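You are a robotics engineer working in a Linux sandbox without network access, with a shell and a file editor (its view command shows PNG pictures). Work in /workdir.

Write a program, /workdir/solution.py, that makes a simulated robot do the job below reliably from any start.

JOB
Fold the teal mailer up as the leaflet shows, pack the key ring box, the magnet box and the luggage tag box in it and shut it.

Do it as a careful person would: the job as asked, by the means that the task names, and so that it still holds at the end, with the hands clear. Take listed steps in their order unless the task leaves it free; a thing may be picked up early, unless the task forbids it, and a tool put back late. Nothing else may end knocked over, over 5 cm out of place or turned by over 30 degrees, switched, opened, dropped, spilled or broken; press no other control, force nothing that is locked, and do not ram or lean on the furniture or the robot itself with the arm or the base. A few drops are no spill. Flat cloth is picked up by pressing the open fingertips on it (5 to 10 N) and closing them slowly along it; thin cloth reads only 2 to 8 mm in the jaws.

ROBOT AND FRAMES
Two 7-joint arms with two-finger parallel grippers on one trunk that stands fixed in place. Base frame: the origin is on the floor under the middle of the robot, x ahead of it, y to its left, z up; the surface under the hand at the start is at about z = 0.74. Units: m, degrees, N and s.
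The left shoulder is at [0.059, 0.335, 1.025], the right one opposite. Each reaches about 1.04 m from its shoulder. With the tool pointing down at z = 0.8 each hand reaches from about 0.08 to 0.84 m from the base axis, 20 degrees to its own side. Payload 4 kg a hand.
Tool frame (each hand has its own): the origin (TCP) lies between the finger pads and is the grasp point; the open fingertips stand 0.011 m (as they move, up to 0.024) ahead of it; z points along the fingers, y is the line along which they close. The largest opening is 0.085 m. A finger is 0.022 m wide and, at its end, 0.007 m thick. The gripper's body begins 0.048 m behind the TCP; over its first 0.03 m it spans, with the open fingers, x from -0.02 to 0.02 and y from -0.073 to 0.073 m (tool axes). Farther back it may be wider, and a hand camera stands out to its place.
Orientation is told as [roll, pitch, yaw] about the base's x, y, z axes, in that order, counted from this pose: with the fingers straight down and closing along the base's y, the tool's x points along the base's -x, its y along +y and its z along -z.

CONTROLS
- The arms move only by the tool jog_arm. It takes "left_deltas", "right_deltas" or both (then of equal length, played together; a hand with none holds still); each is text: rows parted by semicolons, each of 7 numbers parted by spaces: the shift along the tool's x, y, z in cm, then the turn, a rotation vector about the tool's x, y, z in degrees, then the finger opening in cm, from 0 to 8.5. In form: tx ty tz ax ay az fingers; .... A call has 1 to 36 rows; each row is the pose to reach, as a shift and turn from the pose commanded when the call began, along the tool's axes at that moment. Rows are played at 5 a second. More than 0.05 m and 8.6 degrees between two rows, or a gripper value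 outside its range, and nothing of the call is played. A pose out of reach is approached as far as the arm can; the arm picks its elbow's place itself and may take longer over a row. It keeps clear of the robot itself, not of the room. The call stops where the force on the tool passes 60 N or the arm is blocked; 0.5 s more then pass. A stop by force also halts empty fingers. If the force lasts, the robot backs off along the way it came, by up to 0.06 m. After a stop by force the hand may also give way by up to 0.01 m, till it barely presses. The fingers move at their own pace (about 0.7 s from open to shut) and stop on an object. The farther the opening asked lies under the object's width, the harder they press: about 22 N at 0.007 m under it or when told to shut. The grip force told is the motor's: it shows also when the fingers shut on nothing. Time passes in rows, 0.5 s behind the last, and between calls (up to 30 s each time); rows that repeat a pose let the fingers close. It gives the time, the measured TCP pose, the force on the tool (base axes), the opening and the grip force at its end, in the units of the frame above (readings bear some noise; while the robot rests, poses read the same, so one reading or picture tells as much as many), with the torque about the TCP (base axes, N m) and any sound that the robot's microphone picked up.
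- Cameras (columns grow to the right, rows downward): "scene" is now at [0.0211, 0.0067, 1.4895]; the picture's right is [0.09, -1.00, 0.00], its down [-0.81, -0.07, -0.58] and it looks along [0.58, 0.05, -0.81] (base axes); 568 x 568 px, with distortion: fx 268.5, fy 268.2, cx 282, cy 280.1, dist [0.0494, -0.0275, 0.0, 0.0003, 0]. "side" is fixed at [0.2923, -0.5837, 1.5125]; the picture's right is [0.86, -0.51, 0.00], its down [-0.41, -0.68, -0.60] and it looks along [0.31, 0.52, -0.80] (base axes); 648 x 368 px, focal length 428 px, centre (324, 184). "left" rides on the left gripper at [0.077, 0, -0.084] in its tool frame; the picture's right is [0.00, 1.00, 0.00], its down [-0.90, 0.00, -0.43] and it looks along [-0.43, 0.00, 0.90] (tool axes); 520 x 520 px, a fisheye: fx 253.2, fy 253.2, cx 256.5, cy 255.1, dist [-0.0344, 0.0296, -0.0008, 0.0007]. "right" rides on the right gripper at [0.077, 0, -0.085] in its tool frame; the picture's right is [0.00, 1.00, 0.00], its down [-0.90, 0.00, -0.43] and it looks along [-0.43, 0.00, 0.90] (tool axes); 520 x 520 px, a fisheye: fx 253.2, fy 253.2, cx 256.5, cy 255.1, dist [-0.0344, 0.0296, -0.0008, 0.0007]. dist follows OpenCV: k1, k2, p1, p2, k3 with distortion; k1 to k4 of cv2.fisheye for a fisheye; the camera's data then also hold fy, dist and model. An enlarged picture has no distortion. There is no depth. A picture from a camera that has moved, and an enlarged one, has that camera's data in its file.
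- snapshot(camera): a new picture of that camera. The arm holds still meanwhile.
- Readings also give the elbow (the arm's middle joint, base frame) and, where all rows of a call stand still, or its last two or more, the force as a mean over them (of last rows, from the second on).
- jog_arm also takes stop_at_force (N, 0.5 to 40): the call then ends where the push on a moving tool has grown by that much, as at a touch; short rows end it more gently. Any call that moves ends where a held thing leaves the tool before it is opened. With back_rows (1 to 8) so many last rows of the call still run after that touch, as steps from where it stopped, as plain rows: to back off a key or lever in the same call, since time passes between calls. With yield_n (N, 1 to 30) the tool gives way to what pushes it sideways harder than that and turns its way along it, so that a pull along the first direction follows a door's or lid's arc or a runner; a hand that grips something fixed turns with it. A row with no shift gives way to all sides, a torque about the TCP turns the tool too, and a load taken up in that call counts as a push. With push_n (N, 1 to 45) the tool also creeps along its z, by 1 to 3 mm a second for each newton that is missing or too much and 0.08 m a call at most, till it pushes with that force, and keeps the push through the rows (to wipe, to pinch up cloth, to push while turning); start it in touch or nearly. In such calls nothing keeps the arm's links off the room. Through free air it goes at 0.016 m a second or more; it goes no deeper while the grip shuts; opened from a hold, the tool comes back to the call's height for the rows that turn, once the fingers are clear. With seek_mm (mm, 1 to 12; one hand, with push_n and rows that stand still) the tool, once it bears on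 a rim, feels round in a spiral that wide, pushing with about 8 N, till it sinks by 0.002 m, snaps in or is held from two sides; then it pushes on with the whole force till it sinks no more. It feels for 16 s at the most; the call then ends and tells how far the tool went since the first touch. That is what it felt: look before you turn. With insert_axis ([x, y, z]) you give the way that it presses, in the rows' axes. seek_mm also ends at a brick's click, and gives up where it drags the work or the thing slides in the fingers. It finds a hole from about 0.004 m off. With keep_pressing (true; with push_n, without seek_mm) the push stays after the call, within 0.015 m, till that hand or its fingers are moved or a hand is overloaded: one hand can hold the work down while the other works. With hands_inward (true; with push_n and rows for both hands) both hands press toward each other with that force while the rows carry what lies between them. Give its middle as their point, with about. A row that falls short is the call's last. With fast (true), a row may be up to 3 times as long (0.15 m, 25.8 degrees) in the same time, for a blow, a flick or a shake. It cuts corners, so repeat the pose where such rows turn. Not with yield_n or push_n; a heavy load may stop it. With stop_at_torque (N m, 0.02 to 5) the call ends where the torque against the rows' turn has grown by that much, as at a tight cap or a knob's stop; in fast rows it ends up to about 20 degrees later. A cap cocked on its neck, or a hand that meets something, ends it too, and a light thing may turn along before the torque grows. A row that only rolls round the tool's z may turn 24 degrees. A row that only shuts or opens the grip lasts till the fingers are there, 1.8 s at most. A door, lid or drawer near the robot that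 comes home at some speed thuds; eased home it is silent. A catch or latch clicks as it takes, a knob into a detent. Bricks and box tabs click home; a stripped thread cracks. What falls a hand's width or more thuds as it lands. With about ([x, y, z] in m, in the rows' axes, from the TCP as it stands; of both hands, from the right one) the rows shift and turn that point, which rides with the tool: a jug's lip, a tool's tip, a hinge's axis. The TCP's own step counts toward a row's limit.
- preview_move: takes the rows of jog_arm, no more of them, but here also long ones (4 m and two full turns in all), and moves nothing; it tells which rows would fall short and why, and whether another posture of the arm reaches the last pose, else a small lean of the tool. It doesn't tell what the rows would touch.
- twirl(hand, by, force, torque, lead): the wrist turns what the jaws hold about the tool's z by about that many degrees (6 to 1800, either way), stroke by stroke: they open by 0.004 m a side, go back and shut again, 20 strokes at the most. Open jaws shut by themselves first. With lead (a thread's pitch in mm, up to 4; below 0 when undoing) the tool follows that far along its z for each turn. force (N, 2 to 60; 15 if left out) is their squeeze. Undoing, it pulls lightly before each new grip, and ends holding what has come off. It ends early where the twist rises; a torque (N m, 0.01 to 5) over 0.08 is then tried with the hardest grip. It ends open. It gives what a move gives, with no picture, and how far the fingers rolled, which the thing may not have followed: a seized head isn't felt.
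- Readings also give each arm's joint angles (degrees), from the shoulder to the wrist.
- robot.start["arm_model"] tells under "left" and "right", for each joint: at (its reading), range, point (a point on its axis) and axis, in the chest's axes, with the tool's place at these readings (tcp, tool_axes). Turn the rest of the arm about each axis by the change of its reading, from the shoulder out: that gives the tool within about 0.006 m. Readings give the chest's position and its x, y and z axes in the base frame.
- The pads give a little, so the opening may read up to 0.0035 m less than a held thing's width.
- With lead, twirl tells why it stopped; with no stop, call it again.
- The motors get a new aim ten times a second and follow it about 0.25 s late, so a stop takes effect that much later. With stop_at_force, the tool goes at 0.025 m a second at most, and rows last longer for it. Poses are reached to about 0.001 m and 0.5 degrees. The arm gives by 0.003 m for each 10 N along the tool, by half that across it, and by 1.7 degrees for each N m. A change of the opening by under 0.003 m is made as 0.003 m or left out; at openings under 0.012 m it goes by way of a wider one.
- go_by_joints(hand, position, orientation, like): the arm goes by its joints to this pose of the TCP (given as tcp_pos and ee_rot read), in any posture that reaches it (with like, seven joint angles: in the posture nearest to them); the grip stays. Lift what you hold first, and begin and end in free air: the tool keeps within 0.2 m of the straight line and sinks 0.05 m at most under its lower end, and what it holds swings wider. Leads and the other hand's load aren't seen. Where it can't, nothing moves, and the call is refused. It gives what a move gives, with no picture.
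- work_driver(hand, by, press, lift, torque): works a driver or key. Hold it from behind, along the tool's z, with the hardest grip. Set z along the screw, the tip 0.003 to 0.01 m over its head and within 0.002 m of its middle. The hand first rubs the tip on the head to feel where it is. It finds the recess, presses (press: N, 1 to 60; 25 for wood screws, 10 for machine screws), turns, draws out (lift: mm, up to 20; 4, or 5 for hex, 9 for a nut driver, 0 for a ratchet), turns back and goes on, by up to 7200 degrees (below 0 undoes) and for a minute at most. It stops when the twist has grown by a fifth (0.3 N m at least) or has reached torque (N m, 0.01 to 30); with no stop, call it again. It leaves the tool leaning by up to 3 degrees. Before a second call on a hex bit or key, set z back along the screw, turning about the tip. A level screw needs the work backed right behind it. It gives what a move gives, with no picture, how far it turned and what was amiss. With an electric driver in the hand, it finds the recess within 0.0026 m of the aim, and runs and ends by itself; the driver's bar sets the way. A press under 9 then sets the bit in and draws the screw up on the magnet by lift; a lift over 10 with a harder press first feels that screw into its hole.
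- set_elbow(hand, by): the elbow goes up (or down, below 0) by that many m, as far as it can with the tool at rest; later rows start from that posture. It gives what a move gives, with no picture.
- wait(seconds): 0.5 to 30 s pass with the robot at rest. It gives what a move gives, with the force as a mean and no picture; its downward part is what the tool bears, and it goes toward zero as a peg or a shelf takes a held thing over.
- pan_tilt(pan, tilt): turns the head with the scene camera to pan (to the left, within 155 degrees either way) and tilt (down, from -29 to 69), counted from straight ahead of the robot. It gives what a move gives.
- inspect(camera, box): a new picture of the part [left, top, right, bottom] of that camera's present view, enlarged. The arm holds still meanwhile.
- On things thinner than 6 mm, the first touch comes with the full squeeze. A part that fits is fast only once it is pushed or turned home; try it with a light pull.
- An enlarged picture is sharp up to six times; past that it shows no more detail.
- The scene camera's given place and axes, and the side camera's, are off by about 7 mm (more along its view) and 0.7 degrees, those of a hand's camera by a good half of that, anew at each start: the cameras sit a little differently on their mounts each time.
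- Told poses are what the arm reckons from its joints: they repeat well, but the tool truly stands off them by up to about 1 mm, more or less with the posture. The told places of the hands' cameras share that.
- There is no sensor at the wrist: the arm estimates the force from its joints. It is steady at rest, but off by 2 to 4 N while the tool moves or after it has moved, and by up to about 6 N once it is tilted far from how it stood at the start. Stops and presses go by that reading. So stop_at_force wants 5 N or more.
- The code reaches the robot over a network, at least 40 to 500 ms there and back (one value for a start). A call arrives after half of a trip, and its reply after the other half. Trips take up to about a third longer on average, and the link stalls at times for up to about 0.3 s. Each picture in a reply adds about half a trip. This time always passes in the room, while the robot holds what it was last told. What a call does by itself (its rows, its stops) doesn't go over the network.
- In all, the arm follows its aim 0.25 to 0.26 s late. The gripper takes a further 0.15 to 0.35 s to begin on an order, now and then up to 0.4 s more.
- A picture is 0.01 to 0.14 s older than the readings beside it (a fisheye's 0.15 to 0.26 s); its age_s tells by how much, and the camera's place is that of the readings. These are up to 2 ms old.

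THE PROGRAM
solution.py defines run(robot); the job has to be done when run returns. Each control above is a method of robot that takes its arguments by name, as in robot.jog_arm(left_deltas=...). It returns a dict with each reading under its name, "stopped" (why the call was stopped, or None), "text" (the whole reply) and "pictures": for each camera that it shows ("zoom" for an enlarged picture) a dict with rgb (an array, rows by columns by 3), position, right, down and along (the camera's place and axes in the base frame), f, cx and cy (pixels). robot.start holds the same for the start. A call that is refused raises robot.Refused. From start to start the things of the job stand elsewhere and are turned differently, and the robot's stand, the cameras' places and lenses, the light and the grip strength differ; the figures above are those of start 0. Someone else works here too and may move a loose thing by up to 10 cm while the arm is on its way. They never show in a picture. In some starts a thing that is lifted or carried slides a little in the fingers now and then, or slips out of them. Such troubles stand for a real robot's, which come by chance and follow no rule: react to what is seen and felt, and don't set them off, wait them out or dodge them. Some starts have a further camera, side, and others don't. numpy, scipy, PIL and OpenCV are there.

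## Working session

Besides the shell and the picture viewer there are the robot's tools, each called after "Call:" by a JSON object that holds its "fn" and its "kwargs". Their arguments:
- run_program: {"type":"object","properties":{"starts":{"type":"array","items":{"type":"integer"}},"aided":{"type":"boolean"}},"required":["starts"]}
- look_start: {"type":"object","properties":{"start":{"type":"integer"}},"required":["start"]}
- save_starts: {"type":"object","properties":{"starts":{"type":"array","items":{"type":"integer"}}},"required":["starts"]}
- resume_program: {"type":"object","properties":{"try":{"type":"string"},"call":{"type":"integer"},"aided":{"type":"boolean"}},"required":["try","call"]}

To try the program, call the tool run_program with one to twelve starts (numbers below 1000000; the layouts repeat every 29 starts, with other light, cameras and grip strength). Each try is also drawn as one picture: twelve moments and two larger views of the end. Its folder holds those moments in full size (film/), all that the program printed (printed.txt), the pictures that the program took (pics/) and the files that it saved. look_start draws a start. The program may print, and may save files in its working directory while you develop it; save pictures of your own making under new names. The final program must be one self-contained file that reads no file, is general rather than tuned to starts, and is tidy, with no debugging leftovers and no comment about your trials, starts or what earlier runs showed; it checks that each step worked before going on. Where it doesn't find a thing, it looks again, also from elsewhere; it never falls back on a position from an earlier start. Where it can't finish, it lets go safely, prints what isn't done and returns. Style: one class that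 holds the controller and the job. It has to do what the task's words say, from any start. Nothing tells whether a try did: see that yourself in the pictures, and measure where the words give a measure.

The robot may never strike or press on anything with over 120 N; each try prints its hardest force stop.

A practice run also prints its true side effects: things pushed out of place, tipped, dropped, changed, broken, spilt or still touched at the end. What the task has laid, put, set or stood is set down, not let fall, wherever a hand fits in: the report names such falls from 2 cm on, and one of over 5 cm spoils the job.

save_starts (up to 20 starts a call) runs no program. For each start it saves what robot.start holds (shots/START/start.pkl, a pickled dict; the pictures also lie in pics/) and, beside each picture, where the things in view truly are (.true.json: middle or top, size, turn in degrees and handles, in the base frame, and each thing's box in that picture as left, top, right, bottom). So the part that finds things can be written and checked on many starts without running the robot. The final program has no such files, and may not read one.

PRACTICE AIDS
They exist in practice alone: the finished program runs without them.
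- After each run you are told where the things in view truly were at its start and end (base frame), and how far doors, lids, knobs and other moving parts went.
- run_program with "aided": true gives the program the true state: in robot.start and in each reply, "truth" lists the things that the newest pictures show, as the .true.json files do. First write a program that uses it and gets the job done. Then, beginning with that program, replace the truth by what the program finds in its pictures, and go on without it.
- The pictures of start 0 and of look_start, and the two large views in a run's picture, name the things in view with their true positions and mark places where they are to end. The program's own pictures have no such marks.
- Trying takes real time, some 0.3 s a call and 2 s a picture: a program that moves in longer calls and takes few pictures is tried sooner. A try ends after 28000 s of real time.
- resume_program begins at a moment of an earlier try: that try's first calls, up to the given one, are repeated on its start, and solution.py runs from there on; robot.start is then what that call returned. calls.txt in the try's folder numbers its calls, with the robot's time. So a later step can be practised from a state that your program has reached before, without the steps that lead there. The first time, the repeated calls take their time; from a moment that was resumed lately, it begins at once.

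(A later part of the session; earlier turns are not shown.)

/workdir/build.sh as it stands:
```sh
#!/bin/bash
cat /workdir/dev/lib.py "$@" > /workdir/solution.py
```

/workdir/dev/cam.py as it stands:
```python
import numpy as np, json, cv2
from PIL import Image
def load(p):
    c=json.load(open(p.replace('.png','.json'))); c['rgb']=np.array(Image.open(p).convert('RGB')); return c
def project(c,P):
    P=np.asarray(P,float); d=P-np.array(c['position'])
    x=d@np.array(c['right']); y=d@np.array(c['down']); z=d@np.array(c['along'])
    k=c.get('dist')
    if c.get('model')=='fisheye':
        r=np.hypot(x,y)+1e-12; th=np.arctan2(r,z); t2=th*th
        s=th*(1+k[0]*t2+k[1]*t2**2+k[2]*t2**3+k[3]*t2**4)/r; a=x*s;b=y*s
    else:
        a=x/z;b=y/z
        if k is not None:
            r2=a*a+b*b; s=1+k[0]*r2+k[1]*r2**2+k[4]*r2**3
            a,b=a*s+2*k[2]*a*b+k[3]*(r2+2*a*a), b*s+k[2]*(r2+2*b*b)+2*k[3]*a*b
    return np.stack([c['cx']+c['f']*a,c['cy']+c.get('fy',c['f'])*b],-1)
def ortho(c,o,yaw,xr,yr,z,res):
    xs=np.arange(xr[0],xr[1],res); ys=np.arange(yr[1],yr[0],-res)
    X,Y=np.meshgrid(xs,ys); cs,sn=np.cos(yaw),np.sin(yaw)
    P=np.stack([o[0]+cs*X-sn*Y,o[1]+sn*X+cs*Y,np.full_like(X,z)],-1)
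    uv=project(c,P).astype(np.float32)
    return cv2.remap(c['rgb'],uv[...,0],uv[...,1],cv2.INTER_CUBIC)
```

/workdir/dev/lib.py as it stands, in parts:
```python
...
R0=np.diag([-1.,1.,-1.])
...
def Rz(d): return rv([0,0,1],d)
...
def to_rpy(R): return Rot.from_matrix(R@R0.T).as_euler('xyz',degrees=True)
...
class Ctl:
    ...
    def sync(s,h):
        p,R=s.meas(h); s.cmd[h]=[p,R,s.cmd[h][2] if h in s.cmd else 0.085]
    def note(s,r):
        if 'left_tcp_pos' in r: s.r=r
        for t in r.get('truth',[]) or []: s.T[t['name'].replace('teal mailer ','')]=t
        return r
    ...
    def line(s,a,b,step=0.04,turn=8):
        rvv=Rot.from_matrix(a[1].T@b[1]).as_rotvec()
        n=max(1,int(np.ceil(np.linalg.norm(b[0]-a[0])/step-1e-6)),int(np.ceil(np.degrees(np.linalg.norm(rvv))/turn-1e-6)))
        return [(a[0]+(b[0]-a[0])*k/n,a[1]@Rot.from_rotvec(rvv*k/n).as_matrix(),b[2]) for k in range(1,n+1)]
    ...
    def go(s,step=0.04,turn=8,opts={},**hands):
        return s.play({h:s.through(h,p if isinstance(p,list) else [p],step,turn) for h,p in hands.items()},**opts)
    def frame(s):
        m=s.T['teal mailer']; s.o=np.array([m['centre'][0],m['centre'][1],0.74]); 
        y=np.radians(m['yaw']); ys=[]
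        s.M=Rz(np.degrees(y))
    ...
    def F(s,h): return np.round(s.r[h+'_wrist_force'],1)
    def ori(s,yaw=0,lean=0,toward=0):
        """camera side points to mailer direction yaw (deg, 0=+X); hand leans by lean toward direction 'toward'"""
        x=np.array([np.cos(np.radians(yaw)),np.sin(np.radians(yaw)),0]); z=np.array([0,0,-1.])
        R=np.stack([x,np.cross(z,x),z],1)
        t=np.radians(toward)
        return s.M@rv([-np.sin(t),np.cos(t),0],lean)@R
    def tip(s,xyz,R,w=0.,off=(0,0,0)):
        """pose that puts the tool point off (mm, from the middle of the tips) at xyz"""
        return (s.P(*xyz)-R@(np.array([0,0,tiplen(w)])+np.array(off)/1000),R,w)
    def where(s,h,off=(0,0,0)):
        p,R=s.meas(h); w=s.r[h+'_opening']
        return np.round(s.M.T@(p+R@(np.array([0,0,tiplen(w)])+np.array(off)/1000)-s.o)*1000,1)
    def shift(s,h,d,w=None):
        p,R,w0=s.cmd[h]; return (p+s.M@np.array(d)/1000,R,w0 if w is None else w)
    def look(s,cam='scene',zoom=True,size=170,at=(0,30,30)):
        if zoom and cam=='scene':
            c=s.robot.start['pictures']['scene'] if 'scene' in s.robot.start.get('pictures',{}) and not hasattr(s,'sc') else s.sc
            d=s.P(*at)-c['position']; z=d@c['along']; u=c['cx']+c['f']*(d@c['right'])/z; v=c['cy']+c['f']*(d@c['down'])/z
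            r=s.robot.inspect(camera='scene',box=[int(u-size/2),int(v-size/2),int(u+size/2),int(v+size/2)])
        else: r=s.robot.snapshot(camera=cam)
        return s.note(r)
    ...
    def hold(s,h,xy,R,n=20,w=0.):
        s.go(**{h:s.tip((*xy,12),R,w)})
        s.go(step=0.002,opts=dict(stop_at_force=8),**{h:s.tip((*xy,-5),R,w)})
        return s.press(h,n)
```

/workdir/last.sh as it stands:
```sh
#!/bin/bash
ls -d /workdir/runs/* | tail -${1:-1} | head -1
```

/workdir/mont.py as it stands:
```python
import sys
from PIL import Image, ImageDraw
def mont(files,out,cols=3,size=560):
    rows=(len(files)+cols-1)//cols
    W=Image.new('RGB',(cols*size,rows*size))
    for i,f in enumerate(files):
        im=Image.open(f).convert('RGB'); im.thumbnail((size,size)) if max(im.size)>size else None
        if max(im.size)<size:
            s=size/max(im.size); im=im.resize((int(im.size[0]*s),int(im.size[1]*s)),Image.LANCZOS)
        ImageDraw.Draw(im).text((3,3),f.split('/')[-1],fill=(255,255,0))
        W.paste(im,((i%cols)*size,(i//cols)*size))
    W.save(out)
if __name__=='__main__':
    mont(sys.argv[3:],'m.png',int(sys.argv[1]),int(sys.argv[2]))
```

```bash
cd /workdir; cat > dev/e3.py <<'E'
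def run(robot):
    c=Ctl(robot); c.frame()
    RL=c.ori(90,0,0)
    c.go(left=c.tip((0,20,100),c.ori(0,0,0),0.085),right=c.tip((250,-100,150),c.ori(-90,0,0)))
    c.go(left=c.tip((0,20,60),RL,0.085))
    c.hold('left',(0,20),RL,n=12,w=0.085);print('hold',c.where('left'),c.F('left'))
    c.go(left=c.shift('left',(0,-75,0)),step=0.01,opts=dict(push_n=12))
    c.go(left=c.shift('left',(0,0,50),0.0))
    c.look(); print(c.T['teal mailer']['centre'],c.T['teal mailer']['yaw']); c.frame()
    RL=c.ori(90,35,150)
    c.hold('left',(-30,30),RL,n=25)
    RR=c.ori(180,50,-90)
    def pos(th,r=52):
        t=np.radians(th)
        return (40,-51.5-r*np.cos(t)-1.5*np.sin(t),1.5+r*np.sin(t)-1.5*np.cos(t))
    def pose(th):
        R=c.ori(180,max(50-max(th-60,0)*0.7,0),-90)
        if th<30: R=c.ori(180,80-max(th,0),-90)
        return c.tip(pos(th),R,0.,(0,5,0))
    print(pose(0)[1])
    c.go(right=[c.tip((100,-150,100),c.ori(180,40,-90)),c.tip((40,-135,30),c.ori(180,80,-90)),c.tip((40,-135,-15),c.ori(180,80,-90)),pose(-15)])
    a=-15
    for th in [10,20,30,45,60,90,110,130]:
        c.go(right=[pose(t) for t in np.linspace(a,th,8)]+[pose(th)]*2,step=0.01)
        c.look(); h=c.T['front wall']['now']; f=c.F('right')
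        a=max(-15,th-90)
        c.go(right=[pose(t) for t in np.linspace(th,a,8)],step=0.01)
        c.look(); b=c.T['front wall']['now']; f2=c.F('right')
        if th>=60: c.note(robot.wait(seconds=8)); c.look()
        print(th,'held',h,f,'released',b,f2,'later',c.T['front wall']['now'],c.T['teal mailer']['centre'],c.r['t'])
E
./build.sh dev/e3.py
```

```text
(no output)
```

Call:
{"fn": "run_program", "kwargs": {"starts": [8], "aided": true}}

```text
start 8: the program ran to its end; ended at 84 s after 52 calls; force stops 0; side effects: none; picture: runs/014_start8/film.png
truly, at the start (base frame, m): teal mailer middle [0.459, 0.048, 0.741], turned -89.0 degrees; key ring box middle [0.623, 0.255, 0.748], turned -148.0 degrees; teal mailer inside top [0.463, 0.048, 0.743], turned -89.0 degrees; magnet box middle [0.521, -0.246, 0.748], turned -138.0 degrees; luggage tag box middle [0.626, 0.408, 0.748], turned 128.0 degrees; teal mailer right back ear middle [0.543, -0.068, 0.741], turned to 0.0 degrees (shut 90.0, open 0.0); teal mailer right wall top middle [0.462, -0.117, 0.741], turned to -0.0 degrees (shut 90.0, open 0.0); teal mailer right outer wall middle [0.461, -0.082, 0.741], turned to -0.0 degrees (shut 90.0, open 0.0); teal mailer right inner wall middle [0.463, -0.151, 0.741], turned to -0.0 degrees (shut 90.0, open 0.0); teal mailer right lid wing middle [0.625, -0.059, 0.741], turned to 0.0 degrees (shut 90.0, open 0.0); teal mailer back wall middle [0.542, 0.049, 0.741], turned to -0.0 degrees (shut 90.0, open 0.0); teal mailer right front ear middle [0.38, -0.071, 0.741], turned to -0.0 degrees (shut 90.0, open 0.0); teal mailer lid middle [0.623, 0.051, 0.741], turned to -0.0 degrees (shut 90.0, open 0.0); teal mailer front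 wall middle [0.376, 0.046, 0.741], turned to 0.0 degrees (shut 90.0, open 0.0); teal mailer left inner wall middle [0.455, 0.247, 0.741], turned to -0.0 degrees (shut 90.0, open 0.0); teal mailer tuck flap middle [0.701, 0.052, 0.741], turned to -0.0 degrees (shut 90.0, open 0.0)
truly, at the end (base frame, m): teal mailer middle [0.459, 0.048, 0.741], turned -89.0 degrees; key ring box middle [0.623, 0.255, 0.748], turned -148.0 degrees; teal mailer inside top [0.463, 0.048, 0.743], turned -89.0 degrees; magnet box middle [0.521, -0.246, 0.748], turned -138.0 degrees; luggage tag box middle [0.626, 0.408, 0.748], turned 128.0 degrees; teal mailer left wall top middle [0.456, 0.213, 0.741], turned to -0.0 degrees (shut 90.0, open 0.0); teal mailer left outer wall middle [0.457, 0.178, 0.741], turned to -0.0 degrees (shut 90.0, open 0.0); teal mailer left inner wall middle [0.455, 0.247, 0.741], turned to -0.0 degrees (shut 90.0, open 0.0); teal mailer left front ear middle [0.375, 0.164, 0.741], turned to -0.0 degrees (shut 90.0, open 0.0); teal mailer left back ear middle [0.538, 0.167, 0.741], turned to 0.0 degrees (shut 90.0, open 0.0); teal mailer front wall middle [0.376, 0.046, 0.741], turned to 0.0 degrees (shut 90.0, open 0.0); teal mailer back wall middle [0.542, 0.049, 0.741], turned to -0.0 degrees (shut 90.0, open 0.0); teal mailer right front ear middle [0.38, -0.071, 0.741], turned to -0.0 degrees (shut 90.0, open 0.0); teal mailer left lid wing middle [0.621, 0.161, 0.741], turned to 0.0 degrees (shut 90.0, open 0.0); teal mailer right inner wall middle [0.463, -0.151, 0.741], turned to -0.0 degrees (shut 90.0, open 0.0); teal mailer right wall top middle [0.462, -0.117, 0.741], turned to -0.0 degrees (shut 90.0, open 0.0)
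truly, parts that move: teal mailer right back ear turns from 90 (shut) to 0 (open) degrees: 0 at the start, 0 to 0 on the way, 0 at the end; teal mailer right wall top turns from 90 (shut) to 0 (open) degrees: -0 at the start, -0 to -0 on the way, -0 at the end; teal mailer right outer wall turns from 90 (shut) to 0 (open) degrees: -0 at the start, -0 to -0 on the way, -0 at the end; teal mailer right inner wall turns from 90 (shut) to 0 (open) degrees: -0 at the start, -0 to -0 on the way, -0 at the end; teal mailer right lid wing turns from 90 (shut) to 0 (open) degrees: 0 at the start, 0 to 0 on the way, 0 at the end; teal mailer back wall turns from 90 (shut) to 0 (open) degrees: -0 at the start, -0 to -0 on the way, -0 at the end; teal mailer right front ear turns from 90 (shut) to 0 (open) degrees: -0 at the start, -0 to -0 on the way, -0 at the end; teal mailer lid turns from 90 (shut) to 0 (open) degrees: -0 at the start, -0 to -0 on the way, -0 at the end
hold [-167.7   30.2  111.4] [0.  0.  0.1]
[0.459, 0.048, 0.741] -89.0
[[-0.01745241  0.17362173  0.98465776]
 [ 0.9998477   0.00303058  0.01718727]
 [ 0.          0.98480775 -0.17364818]]
10 held 0.0 [-0.6 -0.7 -1.3] released 0.0 [ 0.  -0.5 -0.2] later 0.0 [0.459, 0.048, 0.741] 22.5
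20 held 0.0 [-0.1 -1.4 -0.8] released 0.0 [ 1.4 -0.8 -0.9] later 0.0 [0.459, 0.048, 0.741] 26.2
30 held 0.0 [-0.3  0.2 -0.3] released 0.0 [ 1.1 -1.3  0.2] later 0.0 [0.459, 0.048, 0.741] 29.5
45 held 0.0 [ 0.   0.3 -0.4] released 0.0 [ 1.1 -0.4 -1.1] later 0.0 [0.459, 0.048, 0.741] 33.0
60 held 0.0 [ 0.2 -0.9 -2.1] released 0.0 [ 0.  -0.9 -1.6] later 0.0 [0.459, 0.048, 0.741] 45.8
90 held 0.0 [-0.1 -0.7 -0.3] released 0.0 [ 0.4  0.3 -1.7] later 0.0 [0.459, 0.048, 0.741] 58.4
110 held 0.0 [ 0.4  0.  -1.5] released 0.0 [ 0.1 -0.3 -0.1] later 0.0 [0.459, 0.048, 0.741] 70.9
130 held 0.0 [-0.2  0.1 -0.6] released 0.0 [ 0.7 -1.6  0.9] later 0.0 [0.459, 0.048, 0.741] 84.1
```

```bash
cd /workdir; D=$(./last.sh); head -c 600 $D/printed.txt; head -12 $D/calls.txt; python3 mont.py 4 400 $D/film/0[0-3]*
```

```text
hold [-167.7   30.2  111.4] [0.  0.  0.1]
[0.459, 0.048, 0.741] -89.0
[[-0.01745241  0.17362173  0.98465776]
 [ 0.9998477   0.00303058  0.01718727]
 [ 0.          0.98480775 -0.17364818]]
10 held 0.0 [-0.6 -0.7 -1.3] released 0.0 [ 0.  -0.5 -0.2] later 0.0 [0.459, 0.048, 0.741] 22.5
20 held 0.0 [-0.1 -1.4 -0.8] released 0.0 [ 1.4 -0.8 -0.9] later 0.0 [0.459, 0.048, 0.741] 26.2
30 held 0.0 [-0.3  0.2 -0.3] released 0.0 [ 1.1 -1.3  0.2] later 0.0 [0.459, 0.048, 0.741] 29.5
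45 held 0.0 [ 0.   0.3 -0.4] released 0.0 [ 1.1 -0.4 -1.1] later 0.0 [0.459, 0.048, 0.741] 33.0
60 held 0.0 [ 0.2 -0.9 -2.1]1 2.4 s jog_arm
2 3.2 s jog_arm
3 4.2 s jog_arm
4 6.5 s jog_arm
5 7.9 s jog_arm
6 10.1 s jog_arm
7 11.6 s jog_arm
8 11.7 s inspect
9 12.9 s jog_arm
10 14.5 s jog_arm
11 15.3 s jog_arm
12 16.9 s jog_arm
```

View /workdir/m.png

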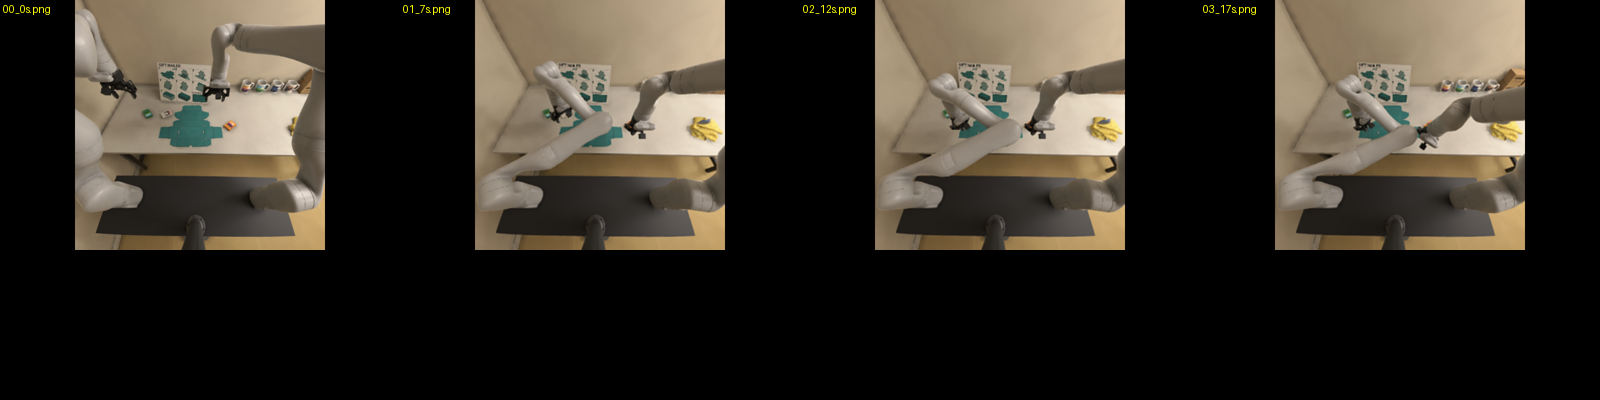

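```bash
cd /workdir; python3 - <<'E'
import pickle,numpy as np
for i in range(20):
    d=pickle.load(open(f'shots/{i}/start.pkl','rb'))
    print(i,np.round(d['left_joint angles']).astype(int),np.round(d['right_joint angles']).astype(int),np.round(d['left_tcp_pos'],2),np.round(d['right_tcp_pos'],2),d['left_ee_rot'][2],d['right_ee_rot'][2],d['chest position'][2],'side' in d['pictures'])
E
```

```text
0 [ -9  20 -28  87   9  75 161] [  3  33 -37  71  19  82 142] [0.48 0.25 1.03] [ 0.53 -0.13  1.03] 0.0 0.0 1.0249 True
1 [-11  20 -28  90  10  73 161] [  9  35 -33  67  19  82 140] [0.48 0.26 1.02] [ 0.53 -0.1   1.02] -0.1 0.0 1.0248 True
2 [-28  33 -70  81  31  87 140] [-15  33 -53  84  26  76 141] [0.49 0.23 1.06] [ 0.51 -0.2   1.  ] 0.0 0.1 1.0248 True
3 [-19  23 -47  80  17  84 153] [ -1  20 -40  81  13  84 141] [0.49 0.24 1.07] [ 0.44 -0.14  1.08] 0.0 0.1 1.0247 True
4 [-27  47 -70  78  44  84 140] [-36  37 -80  88  37  85 136] [0.56 0.27 0.97] [ 0.48 -0.26  1.03] 0.1 0.1 1.0248 True
5 [-19  34 -62  81  30  83 138] [-25  43 -60  78  37  79 145] [0.5  0.2  1.03] [ 0.56 -0.27  0.97] 0.1 0.0 1.0248 True
6 [  -5   30   36   76  -18   80 -140] [ 45  22  -1  89   0  69 134] [0.51 0.55 1.02] [ 0.38 -0.01  0.99] 0.2 0.0 1.0248 True
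7 [-28  27 -44  86  19  75 162] [ 41  17  -4  83   1  79 136] [0.51 0.32 1.01] [ 0.38 -0.03  1.06] 0.1 0.0 1.0248 True
8 [  35   27   66   86  -25   83 -148] [  8  36 -33  71  19  78 140] [0.5  0.38 1.05] [ 0.53 -0.1   1.  ] 0.0 0.0 1.0249 True
9 [-49  40 -95  90  40  93 136] [  9  35 -31  71  18  78 141] [0.44 0.31 1.07] [ 0.53 -0.1   1.  ] 0.1 0.0 1.0249 True
10 [ -1  14 -31  86   7  82 150] [ -9  18 -44  88  13  79 144] [0.42 0.18 1.08] [ 0.43 -0.17  1.06] 0.0 0.0 1.0249 True
11 [  3  16 -28  87   8  79 148] [-14  31 -52  79  24  82 142] [0.43 0.16 1.06] [ 0.51 -0.19  1.04] 0.0 0.0 1.0248 True
12 [ -9  19 -27  86   9  76 161] [ 16  22 -23  75   8  85 141] [0.48 0.25 1.04] [ 0.45 -0.09  1.08] 0.1 0.1 1.0249 True
13 [-46  39 -92  88  39  92 135] [  7  35 -34  71  20  79 140] [0.45 0.3  1.06] [ 0.53 -0.11  1.  ] 0.1 -0.1 1.0247 True
14 [   8   36   44   77  -26   76 -143] [ 26  28 -16  80   8  73 138] [0.56 0.48 0.97] [ 0.46 -0.04  0.99] 0.1 0.0 1.0248 True
15 [   9   12   31   88   -6   82 -157] [ 35  16  -9  87   2  77 136] [0.44 0.44 1.08] [ 0.37 -0.05  1.05] 0.0 0.0 1.0248 True
16 [  30   28   49   84  -21   78 -160] [-11  31 -48  78  23  80 143] [0.53 0.34 1.02] [ 0.51 -0.18  1.03] 0.0 0.0 1.0249 True
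17 [ -7  26 -38  78  16  81 150] [  0  34 -40  75  21  78 141] [0.51 0.2  1.05] [ 0.53 -0.13  1.01] 0.0 0.1 1.0247 True
18 [  22   26   65   80  -24   89 -138] [ 48  20   3  78  -1  83 135] [0.48 0.47 1.08] [ 0.38 -0.    1.07] 0.0 0.1 1.0248 True
19 [  37   30   70   90  -29   81 -144] [ -1  32 -40  75  20  80 142] [0.49 0.39 1.02] [ 0.52 -0.15  1.02] 0.1 0.1 1.0249 True
```

```bash
cd /workdir; python3 - <<'E'
import pickle,numpy as np
from scipy.spatial.transform import Rotation as Rot
np.set_printoptions(suppress=True,precision=4,linewidth=200)
for i in (0,6):
  d=pickle.load(open(f'shots/{i}/start.pkl','rb'))
  for h in ('left','right'):
    m=d['arm_model'][h]
    q=-np.radians(m['at']); T=np.eye(4); pts=[];ax=[]
    for a,p,t in zip(m['axis'],m['point'],q):
        a=np.array(a);p=np.array(p)
        pts.append(T[:3,:3]@p+T[:3,3]); ax.append(T[:3,:3]@a)
        R=Rot.from_rotvec(a/np.linalg.norm(a)*t).as_matrix(); E=np.eye(4);E[:3,:3]=R;E[:3,3]=p-R@p; T=T@E
    if i==0: print(h);print(np.hstack([pts,ax]))
    print(T[:3,:3]@m['tcp']+T[:3,3]); print((T[:3,:3]@np.array(m['tool_axes']).T).round(2).tolist())
E
```

```text
left
[[ 0.06    0.33   -0.1284  0.      0.     -1.    ]
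 [ 0.06    0.3354  0.      0.      1.      0.    ]
 [ 0.06    0.3417  0.2104 -0.     -0.0001  1.    ]
 [ 0.06    0.3353  0.4208  0.0001  1.      0.    ]
 [ 0.0599  0.329   0.6292 -0.0001 -0.      1.    ]
 [ 0.06    0.3288  0.7351  0.0001  1.      0.    ]
 [ 0.06    0.3286  0.9025 -0.     -0.0001  1.    ]]
[0.0601 0.3286 1.0446]
[[-1.0, -0.0, -0.0], [0.0, -1.0, -0.0], [-0.0, -0.0, 1.0]]
right
[[ 0.06   -0.33   -0.1284  0.      0.      1.    ]
 [ 0.06   -0.3354  0.     -0.0001  1.      0.    ]
 [ 0.06   -0.3418  0.2103 -0.0001  0.     -1.    ]
 [ 0.0601 -0.3354  0.4207 -0.0001  1.      0.    ]
 [ 0.06   -0.3291  0.6291 -0.      0.0001 -1.    ]
 [ 0.06   -0.3288  0.735  -0.0001  1.      0.    ]
 [ 0.06   -0.3287  0.9025 -0.0001 -0.     -1.    ]]
[ 0.06   -0.3287  1.0445]
[[-1.0, 0.0, 0.0], [-0.0, -1.0, 0.0], [0.0, 0.0, 1.0]]
[0.06   0.3287 1.0447]
[[-1.0, 0.0, -0.0], [-0.0, -1.0, 0.0], [-0.0, 0.0, 1.0]]
[ 0.06   -0.3287  1.0445]
[[-1.0, 0.0, 0.0], [-0.0, -1.0, -0.0], [0.0, -0.0, 1.0]]
```

```bash
cd /workdir; cat >> dev/lib.py <<'E'
    def jump(s,h,pose,like):
        r=s.note(s.robot.go_by_joints(hand=h,position=[float(v) for v in pose[0]],orientation=[float(v) for v in to_rpy(pose[1])],like=like))
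        s.cmd[h]=[pose[0],pose[1],s.cmd[h][2]]; s.sync(h); return r
    def ready(s):
        for h,sg in (('left',1),('right',-1)):
            s.jump(h,(np.array([0.45,0.3*sg,1.0]),Rz(180)@R0),[-25,25,-35,90,15,70,-10])
    def q(s,h): return np.round(s.r[h+'_joint angles']).astype(int)
E
python3 - <<'E'
s=open('/workdir/dev/e3.py').read()
s=s.replace("c=Ctl(robot); c.frame()","c=Ctl(robot); c.frame(); c.ready(); print(c.q('left'),c.q('right'))")
s=s.replace("c.go(left=c.tip((0,20,100),c.ori(0,0,0),0.085),right=c.tip((250,-100,150),c.ori(-90,0,0)))","c.go(left=c.tip((0,20,100),RL,0.085),right=c.tip((250,-100,150),c.ori(180,0,0)))")
s=s.replace("    print(pose(0)[1])\n","")
s=s.replace("c.ori(180,","c.ori(0,")
s=s.replace("(0,5,0)","(0,-5,0)")
s=s.replace("    a=-15\n","    a=-15; print(c.where('right'),c.q('right'))\n")
s=s.replace("if th<30: R=c.ori(0,80-max(th,0),-90)","if th<30: R=c.ori(0,80-max(th,0),-90)")
open('/workdir/dev/e3.py','w').write(s)
E
./build.sh dev/e3.py
```

```text
(no output)
```

Call:
{"fn": "run_program", "kwargs": {"starts": [8], "aided": true}}

```text
start 8: the program ran to its end; ended at 128 s after 54 calls; force stops 0; side effects: gift mailer is still touched; picture: runs/015_start8/film.png
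truly, at the start (base frame, m): teal mailer middle [0.459, 0.048, 0.741], turned -89.0 degrees; key ring box middle [0.623, 0.255, 0.748], turned -148.0 degrees; teal mailer inside top [0.463, 0.048, 0.743], turned -89.0 degrees; magnet box middle [0.521, -0.246, 0.748], turned -138.0 degrees; luggage tag box middle [0.626, 0.408, 0.748], turned 128.0 degrees; teal mailer right back ear middle [0.543, -0.068, 0.741], turned to 0.0 degrees (shut 90.0, open 0.0); teal mailer right wall top middle [0.462, -0.117, 0.741], turned to -0.0 degrees (shut 90.0, open 0.0); teal mailer right outer wall middle [0.461, -0.082, 0.741], turned to -0.0 degrees (shut 90.0, open 0.0); teal mailer right inner wall middle [0.463, -0.151, 0.741], turned to -0.0 degrees (shut 90.0, open 0.0); teal mailer right lid wing middle [0.625, -0.059, 0.741], turned to 0.0 degrees (shut 90.0, open 0.0); teal mailer back wall middle [0.542, 0.049, 0.741], turned to -0.0 degrees (shut 90.0, open 0.0); teal mailer right front ear middle [0.38, -0.071, 0.741], turned to -0.0 degrees (shut 90.0, open 0.0); teal mailer lid middle [0.623, 0.051, 0.741], turned to -0.0 degrees (shut 90.0, open 0.0); teal mailer front wall middle [0.376, 0.046, 0.741], turned to 0.0 degrees (shut 90.0, open 0.0); teal mailer left inner wall middle [0.455, 0.247, 0.741], turned to -0.0 degrees (shut 90.0, open 0.0); teal mailer tuck flap middle [0.701, 0.052, 0.741], turned to -0.0 degrees (shut 90.0, open 0.0)
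truly, at the end (base frame, m): teal mailer middle [0.394, 0.043, 0.741], turned -89.0 degrees; key ring box middle [0.623, 0.255, 0.748], turned -148.0 degrees; teal mailer inside top [0.398, 0.043, 0.743], turned -89.0 degrees; magnet box middle [0.521, -0.246, 0.748], turned -138.0 degrees; luggage tag box middle [0.626, 0.408, 0.748], turned 128.0 degrees; teal mailer back wall middle [0.477, 0.044, 0.742], turned to 0.0 degrees (shut 90.0, open 0.0); teal mailer left back ear middle [0.473, 0.162, 0.742], turned to 0.1 degrees (shut 90.0, open 0.0); teal mailer left outer wall middle [0.391, 0.173, 0.741], turned to 0.0 degrees (shut 90.0, open 0.0); teal mailer front wall middle [0.311, 0.041, 0.742], turned to 0.1 degrees (shut 90.0, open 0.0); teal mailer left wall top middle [0.39, 0.207, 0.742], turned to 0.0 degrees (shut 90.0, open 0.0); teal mailer lid middle [0.558, 0.046, 0.742], turned to -0.0 degrees (shut 90.0, open 0.0); teal mailer left front ear middle [0.31, 0.158, 0.742], turned to 0.1 degrees (shut 90.0, open 0.0); teal mailer left lid wing middle [0.556, 0.156, 0.742], turned to 0.0 degrees (shut 90.0, open 0.0); teal mailer right front ear middle [0.314, -0.077, 0.742], turned to 0.1 degrees (shut 90.0, open 0.0); teal mailer left inner wall middle [0.389, 0.241, 0.742], turned to -0.0 degrees (shut 90.0, open 0.0); teal mailer right back ear middle [0.478, -0.073, 0.742], turned to 0.1 degrees (shut 90.0, open 0.0)
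truly, parts that move: teal mailer right back ear turns from 90 (shut) to 0 (open) degrees: 0 at the start, 0 to 0.1 on the way, 0.1 at the end; teal mailer right wall top turns from 90 (shut) to 0 (open) degrees: -0 at the start, -0 to -0 on the way, -0 at the end; teal mailer right outer wall turns from 90 (shut) to 0 (open) degrees: -0 at the start, -0 to -0 on the way, 0 at the end; teal mailer right inner wall turns from 90 (shut) to 0 (open) degrees: -0 at the start, -0 to -0 on the way, -0 at the end; teal mailer right lid wing turns from 90 (shut) to 0 (open) degrees: 0 at the start, 0 to 0 on the way, 0 at the end; teal mailer back wall turns from 90 (shut) to 0 (open) degrees: -0 at the start, -0 to -0 on the way, 0 at the end; teal mailer right front ear turns from 90 (shut) to 0 (open) degrees: -0 at the start, -0 to 0.1 on the way, 0.1 at the end; teal mailer lid turns from 90 (shut) to 0 (open) degrees: -0 at the start, -0 to -0 on the way, -0 at the end
[-22  18 -35  98  11  68 -15] [-21  17 -33  98  10  68 -14]
hold [ 1.4 21.   2.3] [-4.   1.2 11.7]
stopped: stopped in row 2 (left hand): the held thing left the tool; the commanded pose is now the measured one
[0.393, 0.043, 0.742] -89.0
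[  87.7 -147.1   85.4] [ 146   56   66  139   -6   13 -176]
10 held 0.1 [ 0.4 -0.2 -1.4] released 0.1 [ 0.2  0.2 -1.1] later 0.1 [0.393, 0.043, 0.741] 42.9
20 held 0.1 [ 0.2 -0.3 -2.2] released 0.1 [-0.8  0.8 -0.4] later 0.1 [0.393, 0.043, 0.741] 48.4
30 held 0.1 [-0.3 -0.1 -1.7] released 0.1 [ 0.3  0.2 -1.8] later 0.1 [0.393, 0.043, 0.741] 53.9
45 held 0.1 [-1.5  0.  -2.1] released 0.1 [-0.3  0.  -1.7] later 0.1 [0.393, 0.043, 0.741] 60.6
60 held 0.1 [-0.2 -0.6 -1. ] released 0.1 [1.1 0.9 0. ] later 0.1 [0.393, 0.043, 0.741] 77.1
90 held 0.1 [ 0.6  1.  -0.6] released 0.1 [-0.1 -0.8 -2.7] later 0.1 [0.393, 0.043, 0.741] 94.1
110 held 0.1 [-0.4  0.1 -0.3] released 0.1 [-0.5  1.  -2. ] later 0.1 [0.393, 0.043, 0.741] 111.1
130 held 0.1 [-0.2  0.6 -1. ] released 0.1 [ 0.2 -1.3  0. ] later 0.1 [0.394, 0.043, 0.741] 127.7
```

```bash
cd /workdir; cat > dev/e3.py <<'E'
def run(robot):
    c=Ctl(robot); c.frame(); c.ready()
    RL=c.ori(90,0,0)
    c.go(left=c.tip((0,20,100),RL,0.085),right=c.tip((250,-100,150),c.ori(0,0,0)))
    c.hold('left',(0,20),RL,n=12,w=0.085)
    c.go(left=c.shift('left',(0,-65,0)),step=0.01,opts=dict(push_n=12))
    c.go(left=c.shift('left',(0,0,50)))
    c.look(); print(c.T['teal mailer']['centre'],c.T['teal mailer']['yaw']); c.frame()
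    RL=c.ori(90,35,150)
    c.hold('left',(-40,30),RL,n=25)
    def pose(th,d=0):
        t=np.radians(th); R=c.ori(90,15,-90)
        if th<=70:
            e=np.array([30,-51.5-(63-d)*np.cos(t)-1.5*np.sin(t),1.5+(63-d)*np.sin(t)-1.5*np.cos(t)])
            return c.tip(e,R,0.,(11,0,-18))
        e=np.array([30,-51.5-48*np.cos(t)-1.5*np.sin(t),1.5+48*np.sin(t)-1.5*np.cos(t)])
        return c.tip(e,R,0.,(11,0,0))
    c.go(right=[c.tip((30,-140,60),c.ori(90,15,-90)),pose(0,-8)]); print(c.where('right',(11,0,-18)),c.q('right'))
    a=0
    for th in [10,20,30,45,60,90,110,130]:
        c.go(right=[pose(a,-5)]+[pose(t,4) for t in np.linspace(a,th,8)]+[pose(th,4)]*2,step=0.01)
        c.look(); h=c.T['front wall']['now']; f=c.F('right')
        p=c.cmd['right']
        c.go(right=[c.shift('right',(0,-(15+63*(1-np.cos(np.radians(th)))),0))],step=0.01)
        c.look(); b=c.T['front wall']['now']; f2=c.F('right')
        if th>=60: c.note(robot.wait(seconds=8)); c.look()
        a=c.T['front wall']['now']
        print(th,'held',h,f,'released',b,f2,'later',c.T['front wall']['now'],c.T['teal mailer']['centre'],c.r['t'])
        c.go(right=pose(min(a,70),-15))
E
./build.sh dev/e3.py
```

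```text
(no output)
```

Call:
{"fn": "run_program", "kwargs": {"starts": [8], "aided": true}}

```text
start 8: the program ran to its end; ended at 119 s after 61 calls; force stops 0; side effects: gift mailer is still touched; picture: runs/016_start8/film.png
truly, at the start (base frame, m): teal mailer middle [0.459, 0.048, 0.741], turned -89.0 degrees; key ring box middle [0.623, 0.255, 0.748], turned -148.0 degrees; teal mailer inside top [0.463, 0.048, 0.743], turned -89.0 degrees; magnet box middle [0.521, -0.246, 0.748], turned -138.0 degrees; luggage tag box middle [0.626, 0.408, 0.748], turned 128.0 degrees; teal mailer right back ear middle [0.543, -0.068, 0.741], turned to 0.0 degrees (shut 90.0, open 0.0); teal mailer right wall top middle [0.462, -0.117, 0.741], turned to -0.0 degrees (shut 90.0, open 0.0); teal mailer right outer wall middle [0.461, -0.082, 0.741], turned to -0.0 degrees (shut 90.0, open 0.0); teal mailer right inner wall middle [0.463, -0.151, 0.741], turned to -0.0 degrees (shut 90.0, open 0.0); teal mailer right lid wing middle [0.625, -0.059, 0.741], turned to 0.0 degrees (shut 90.0, open 0.0); teal mailer back wall middle [0.542, 0.049, 0.741], turned to -0.0 degrees (shut 90.0, open 0.0); teal mailer right front ear middle [0.38, -0.071, 0.741], turned to -0.0 degrees (shut 90.0, open 0.0); teal mailer lid middle [0.623, 0.051, 0.741], turned to -0.0 degrees (shut 90.0, open 0.0); teal mailer front wall middle [0.376, 0.046, 0.741], turned to 0.0 degrees (shut 90.0, open 0.0); teal mailer left inner wall middle [0.455, 0.247, 0.741], turned to -0.0 degrees (shut 90.0, open 0.0); teal mailer tuck flap middle [0.701, 0.052, 0.741], turned to -0.0 degrees (shut 90.0, open 0.0)
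truly, at the end (base frame, m): teal mailer middle [0.414, 0.041, 0.741], turned -84.0 degrees; key ring box middle [0.623, 0.255, 0.748], turned -148.0 degrees; teal mailer inside top [0.418, 0.042, 0.743], turned -84.0 degrees; magnet box middle [0.521, -0.246, 0.748], turned -138.0 degrees; luggage tag box middle [0.626, 0.408, 0.748], turned 128.0 degrees; teal mailer front wall middle [0.346, 0.034, 0.768], turned to 56.6 degrees (shut 90.0, open 0.0); teal mailer back wall middle [0.496, 0.05, 0.742], turned to 0.0 degrees (shut 90.0, open 0.0); teal mailer left back ear middle [0.482, 0.167, 0.742], turned to 0.4 degrees (shut 90.0, open 0.0); teal mailer left outer wall middle [0.4, 0.171, 0.742], turned to 0.5 degrees (shut 90.0, open 0.0); teal mailer left wall top middle [0.396, 0.205, 0.742], turned to -0.0 degrees (shut 90.0, open 0.0); teal mailer right front ear middle [0.359, -0.083, 0.767], turned to -0.0 degrees (shut 90.0, open 0.0); teal mailer left front ear middle [0.334, 0.151, 0.767], turned to -0.0 degrees (shut 90.0, open 0.0); teal mailer lid middle [0.577, 0.059, 0.742], turned to 0.0 degrees (shut 90.0, open 0.0); teal mailer left lid wing middle [0.565, 0.169, 0.742], turned to 0.0 degrees (shut 90.0, open 0.0); teal mailer left inner wall middle [0.392, 0.239, 0.742], turned to -0.0 degrees (shut 90.0, open 0.0); teal mailer right back ear middle [0.508, -0.067, 0.742], turned to 0.0 degrees (shut 90.0, open 0.0)
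truly, parts that move: teal mailer right back ear turns from 90 (shut) to 0 (open) degrees: 0 at the start, 0 to 0 on the way, 0 at the end; teal mailer right wall top turns from 90 (shut) to 0 (open) degrees: -0 at the start, -0 to -0 on the way, -0 at the end; teal mailer right outer wall turns from 90 (shut) to 0 (open) degrees: -0 at the start, -0 to 1.4 on the way, 0.4 at the end; teal mailer right inner wall turns from 90 (shut) to 0 (open) degrees: -0 at the start, -0 to -0 on the way, -0 at the end; teal mailer right lid wing turns from 90 (shut) to 0 (open) degrees: 0 at the start, 0 to 0 on the way, 0 at the end; teal mailer back wall turns from 90 (shut) to 0 (open) degrees: -0 at the start, -0 to 7.2 on the way, 0 at the end; teal mailer right front ear turns from 90 (shut) to 0 (open) degrees: -0 at the start, -0 to 0.1 on the way, -0 at the end; teal mailer lid turns from 90 (shut) to 0 (open) degrees: -0 at the start, -0 to 0.2 on the way, 0 at the end
stopped: stopped in row 2 (left hand): the held thing left the tool; the commanded pose is now the measured one
[0.402, 0.045, 0.742] -89.0
[  30.3 -122.9   -1.4] [  57   43  -17  122   68   27 -133]
10 held 6.8 [-2.9 -1.4 -4.1] released 0.9 [-0.6  0.  -2.2] later 0.9 [0.402, 0.045, 0.741] 39.4
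20 held 8.8 [-5.6 -2.5 -1.3] released 0.9 [-1.1  1.1 -1.6] later 0.9 [0.403, 0.044, 0.741] 44.3
30 held 11.0 [-8.3 -2.7 -4.1] released 0.0 [ 0.3 -1.8 -1. ] later 0.0 [0.405, 0.044, 0.741] 49.3
45 held 15.1 [-12.6  -6.   -1.8] released 0.5 [ 0.4  0.1 -0.3] later 0.5 [0.409, 0.043, 0.741] 54.6
60 held 41.6 [-8.5 -3.  -0.3] released 16.8 [-0.4  0.7 -1.1] later 16.8 [0.414, 0.042, 0.741] 69.0
90 held 71.1 [-2.7  2.4 -2. ] released 34.3 [-0.3  0.  -0.7] later 34.3 [0.414, 0.042, 0.741] 85.0
110 held 90.1 [-4.5  1.   2.7] released 44.7 [ 0.2  0.1 -0.8] later 44.7 [0.414, 0.042, 0.741] 101.0
130 held 111.9 [-3.2  0.6  2.1] released 56.6 [-0.3 -1.1 -0.4] later 56.6 [0.414, 0.042, 0.741] 118.0
```

```bash
cd /workdir; cat > dev/e3.py <<'E'
def run(robot):
    c=Ctl(robot); c.sc=c.note(robot.snapshot(camera='scene'))['pictures']['scene']; c.frame()
    c.cmd['left'][2]=0; c.cmd['right'][2]=0
    c.go(left=c.shift('left',(0,0,20)))
    c.hold('left',(-60,35),c.ori(90,45,150),n=25)
    def pose(th,r=50):
        t=np.radians(th); R=c.ori(90,15,-60)
        e=np.array([30,-51.5-r*np.cos(t)-1.5*np.sin(t),1.5+r*np.sin(t)-1.5*np.cos(t)])
        return c.tip(e,R,0.,(11,0,0))
    c.go(right=[c.tip((30,-125,40),c.ori(90,15,-60)),c.tip((30,-95,45),c.ori(90,15,-60))])
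    a=80
    for th,hold in [(115,0),(115,15),(115,0),(140,0),(160,0),(175,0),(185,0),(185,15)]:
        c.go(right=[pose(t) for t in np.linspace(a,th,10)]+[pose(th)]*2,step=0.01)
        if hold: c.note(robot.wait(seconds=hold))
        c.look(); h=c.T['front wall']['now']; f=c.F('right')
        c.go(right=[pose(t) for t in np.linspace(th,70,10)]+[c.tip((30,-105,45),c.ori(90,15,-60))],step=0.02)
        c.look(); b=c.T['front wall']['now']; f2=c.F('right')
        c.note(robot.wait(seconds=8)); c.look()
        print(th,hold,'held',h,f,'released',b,'later',c.T['front wall']['now'],c.T['teal mailer']['centre'],c.r['t'])
E
./build.sh dev/e3.py
```

```text
(no output)
```

Call:
{"fn": "resume_program", "kwargs": {"try": "016_start8", "call": 61, "aided": true}}

```text
start 8: the program ran to its end; ended at 285 s after 56 calls; force stops 0; side effects: gift mailer is still touched; picture: runs/017_start8/film.png
truly, at the start (base frame, m): teal mailer middle [0.459, 0.048, 0.741], turned -89.0 degrees; key ring box middle [0.623, 0.255, 0.748], turned -148.0 degrees; teal mailer inside top [0.463, 0.048, 0.743], turned -89.0 degrees; magnet box middle [0.521, -0.246, 0.748], turned -138.0 degrees; luggage tag box middle [0.626, 0.408, 0.748], turned 128.0 degrees; teal mailer right back ear middle [0.543, -0.068, 0.741], turned to 0.0 degrees (shut 90.0, open 0.0); teal mailer right wall top middle [0.462, -0.117, 0.741], turned to -0.0 degrees (shut 90.0, open 0.0); teal mailer right outer wall middle [0.461, -0.082, 0.741], turned to -0.0 degrees (shut 90.0, open 0.0); teal mailer right inner wall middle [0.463, -0.151, 0.741], turned to -0.0 degrees (shut 90.0, open 0.0); teal mailer right lid wing middle [0.625, -0.059, 0.741], turned to 0.0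 degrees (shut 90.0, open 0.0); teal mailer back wall middle [0.542, 0.049, 0.741], turned to -0.0 degrees (shut 90.0, open 0.0); teal mailer right front ear middle [0.38, -0.071, 0.741], turned to -0.0 degrees (shut 90.0, open 0.0); teal mailer lid middle [0.623, 0.051, 0.741], turned to -0.0 degrees (shut 90.0, open 0.0); teal mailer front wall middle [0.376, 0.046, 0.741], turned to 0.0 degrees (shut 90.0, open 0.0); teal mailer left inner wall middle [0.455, 0.247, 0.741], turned to -0.0 degrees (shut 90.0, open 0.0); teal mailer tuck flap middle [0.701, 0.052, 0.741], turned to -0.0 degrees (shut 90.0, open 0.0)
truly, at the end (base frame, m): teal mailer middle [0.414, 0.047, 0.741], turned -83.0 degrees; key ring box middle [0.623, 0.255, 0.748], turned -148.0 degrees; teal mailer inside top [0.418, 0.047, 0.743], turned -83.0 degrees; magnet box middle [0.521, -0.246, 0.748], turned -138.0 degrees; luggage tag box middle [0.626, 0.408, 0.748], turned 128.0 degrees; teal mailer left back ear middle [0.481, 0.173, 0.742], turned to 0.4 degrees (shut 90.0, open 0.0); teal mailer left outer wall middle [0.398, 0.176, 0.742], turned to 0.0 degrees (shut 90.0, open 0.0); teal mailer back wall middle [0.497, 0.057, 0.742], turned to 0.0 degrees (shut 90.0, open 0.0); teal mailer front wall middle [0.367, 0.041, 0.772], turned to 97.4 degrees (shut 90.0, open 0.0); teal mailer right front ear middle [0.364, -0.071, 0.773], turned to -45.3 degrees (shut 90.0, open 0.0); teal mailer left wall top middle [0.394, 0.21, 0.742], turned to -0.0 degrees (shut 90.0, open 0.0); teal mailer left front ear middle [0.338, 0.149, 0.773], turned to -45.3 degrees (shut 90.0, open 0.0); teal mailer left lid wing middle [0.564, 0.176, 0.742], turned to 0.0 degrees (shut 90.0, open 0.0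); teal mailer left inner wall middle [0.39, 0.244, 0.742], turned to -0.0 degrees (shut 90.0, open 0.0); teal mailer lid middle [0.577, 0.067, 0.742], turned to -0.0 degrees (shut 90.0, open 0.0); teal mailer right outer wall middle [0.43, -0.082, 0.742], turned to 0.0 degrees (shut 90.0, open 0.0)
truly, parts that move: teal mailer right back ear turns from 90 (shut) to 0 (open) degrees: 0 at the start, 0 to 0 on the way, 0 at the end; teal mailer right wall top turns from 90 (shut) to 0 (open) degrees: -0 at the start, -0.1 to -0 on the way, -0.1 at the end; teal mailer right outer wall turns from 90 (shut) to 0 (open) degrees: -0 at the start, -0 to 1.4 on the way, 0 at the end; teal mailer right inner wall turns from 90 (shut) to 0 (open) degrees: -0 at the start, -0 to -0 on the way, -0 at the end; teal mailer right lid wing turns from 90 (shut) to 0 (open) degrees: 0 at the start, 0 to 0 on the way, 0 at the end; teal mailer back wall turns from 90 (shut) to 0 (open) degrees: -0 at the start, -0 to 7.2 on the way, 0 at the end; teal mailer right front ear turns from 90 (shut) to 0 (open) degrees: -0 at the start, -78.8 to 0.1 on the way, -45.3 at the end; teal mailer lid turns from 90 (shut) to 0 (open) degrees: -0 at the start, -0 to 0.2 on the way, -0 at the end
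115 0 held 113.0 [-2.8 -0.1  2.3] released 60.9 later 60.9 [0.413, 0.047, 0.741] 140.3
115 15 held 112.8 [-1.5 -0.2  0.8] released 66.2 later 66.2 [0.413, 0.047, 0.741] 171.5
115 0 held 112.9 [-2.1 -0.3  2.1] released 66.2 later 66.2 [0.413, 0.047, 0.741] 187.1
140 0 held 136.3 [-4.7 -1.2  4.4] released 73.7 later 73.7 [0.413, 0.047, 0.741] 202.7
160 0 held 149.9 [-8.9 -3.8 16. ] released 81.6 later 81.6 [0.413, 0.047, 0.741] 218.3
175 0 held 161.5 [-9.5 -5.8 20.7] released 88.6 later 88.6 [0.414, 0.047, 0.741] 234.1
185 0 held 162.2 [-13.   -9.   36.8] released 93.2 later 93.2 [0.414, 0.047, 0.741] 251.5
185 15 held 162.3 [-11.3  -8.1  36.4] released 97.4 later 97.4 [0.414, 0.047, 0.741] 284.5
```

```bash
cd /workdir; python3 - <<'E'
import sys; sys.path.insert(0,'/workdir/dev')
from cam import *
res=0.004; ims=[]
for i in range(20):
    c=load(f'shots/{i}/pics/000_scene.png')
    im=ortho(c,[0,0],np.radians(-90),(-0.72,0.72),(0.1,1.1),0.74,res)
    for x in np.arange(0.2,1.1,0.2):
        v=int((1.1-x)/res); cv2.line(im,(0,v),(400,v),(255,255,255),1)
    cv2.line(im,(180,0),(180,400),(255,255,255),1); cv2.putText(im,str(i),(3,20),0,0.7,(255,0,0),2)
    ims.append(im)
Image.fromarray(np.vstack([np.hstack(ims[k:k+5]) for k in range(0,20,5)])).save('m.png')
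E
```

```text
(no output)
```

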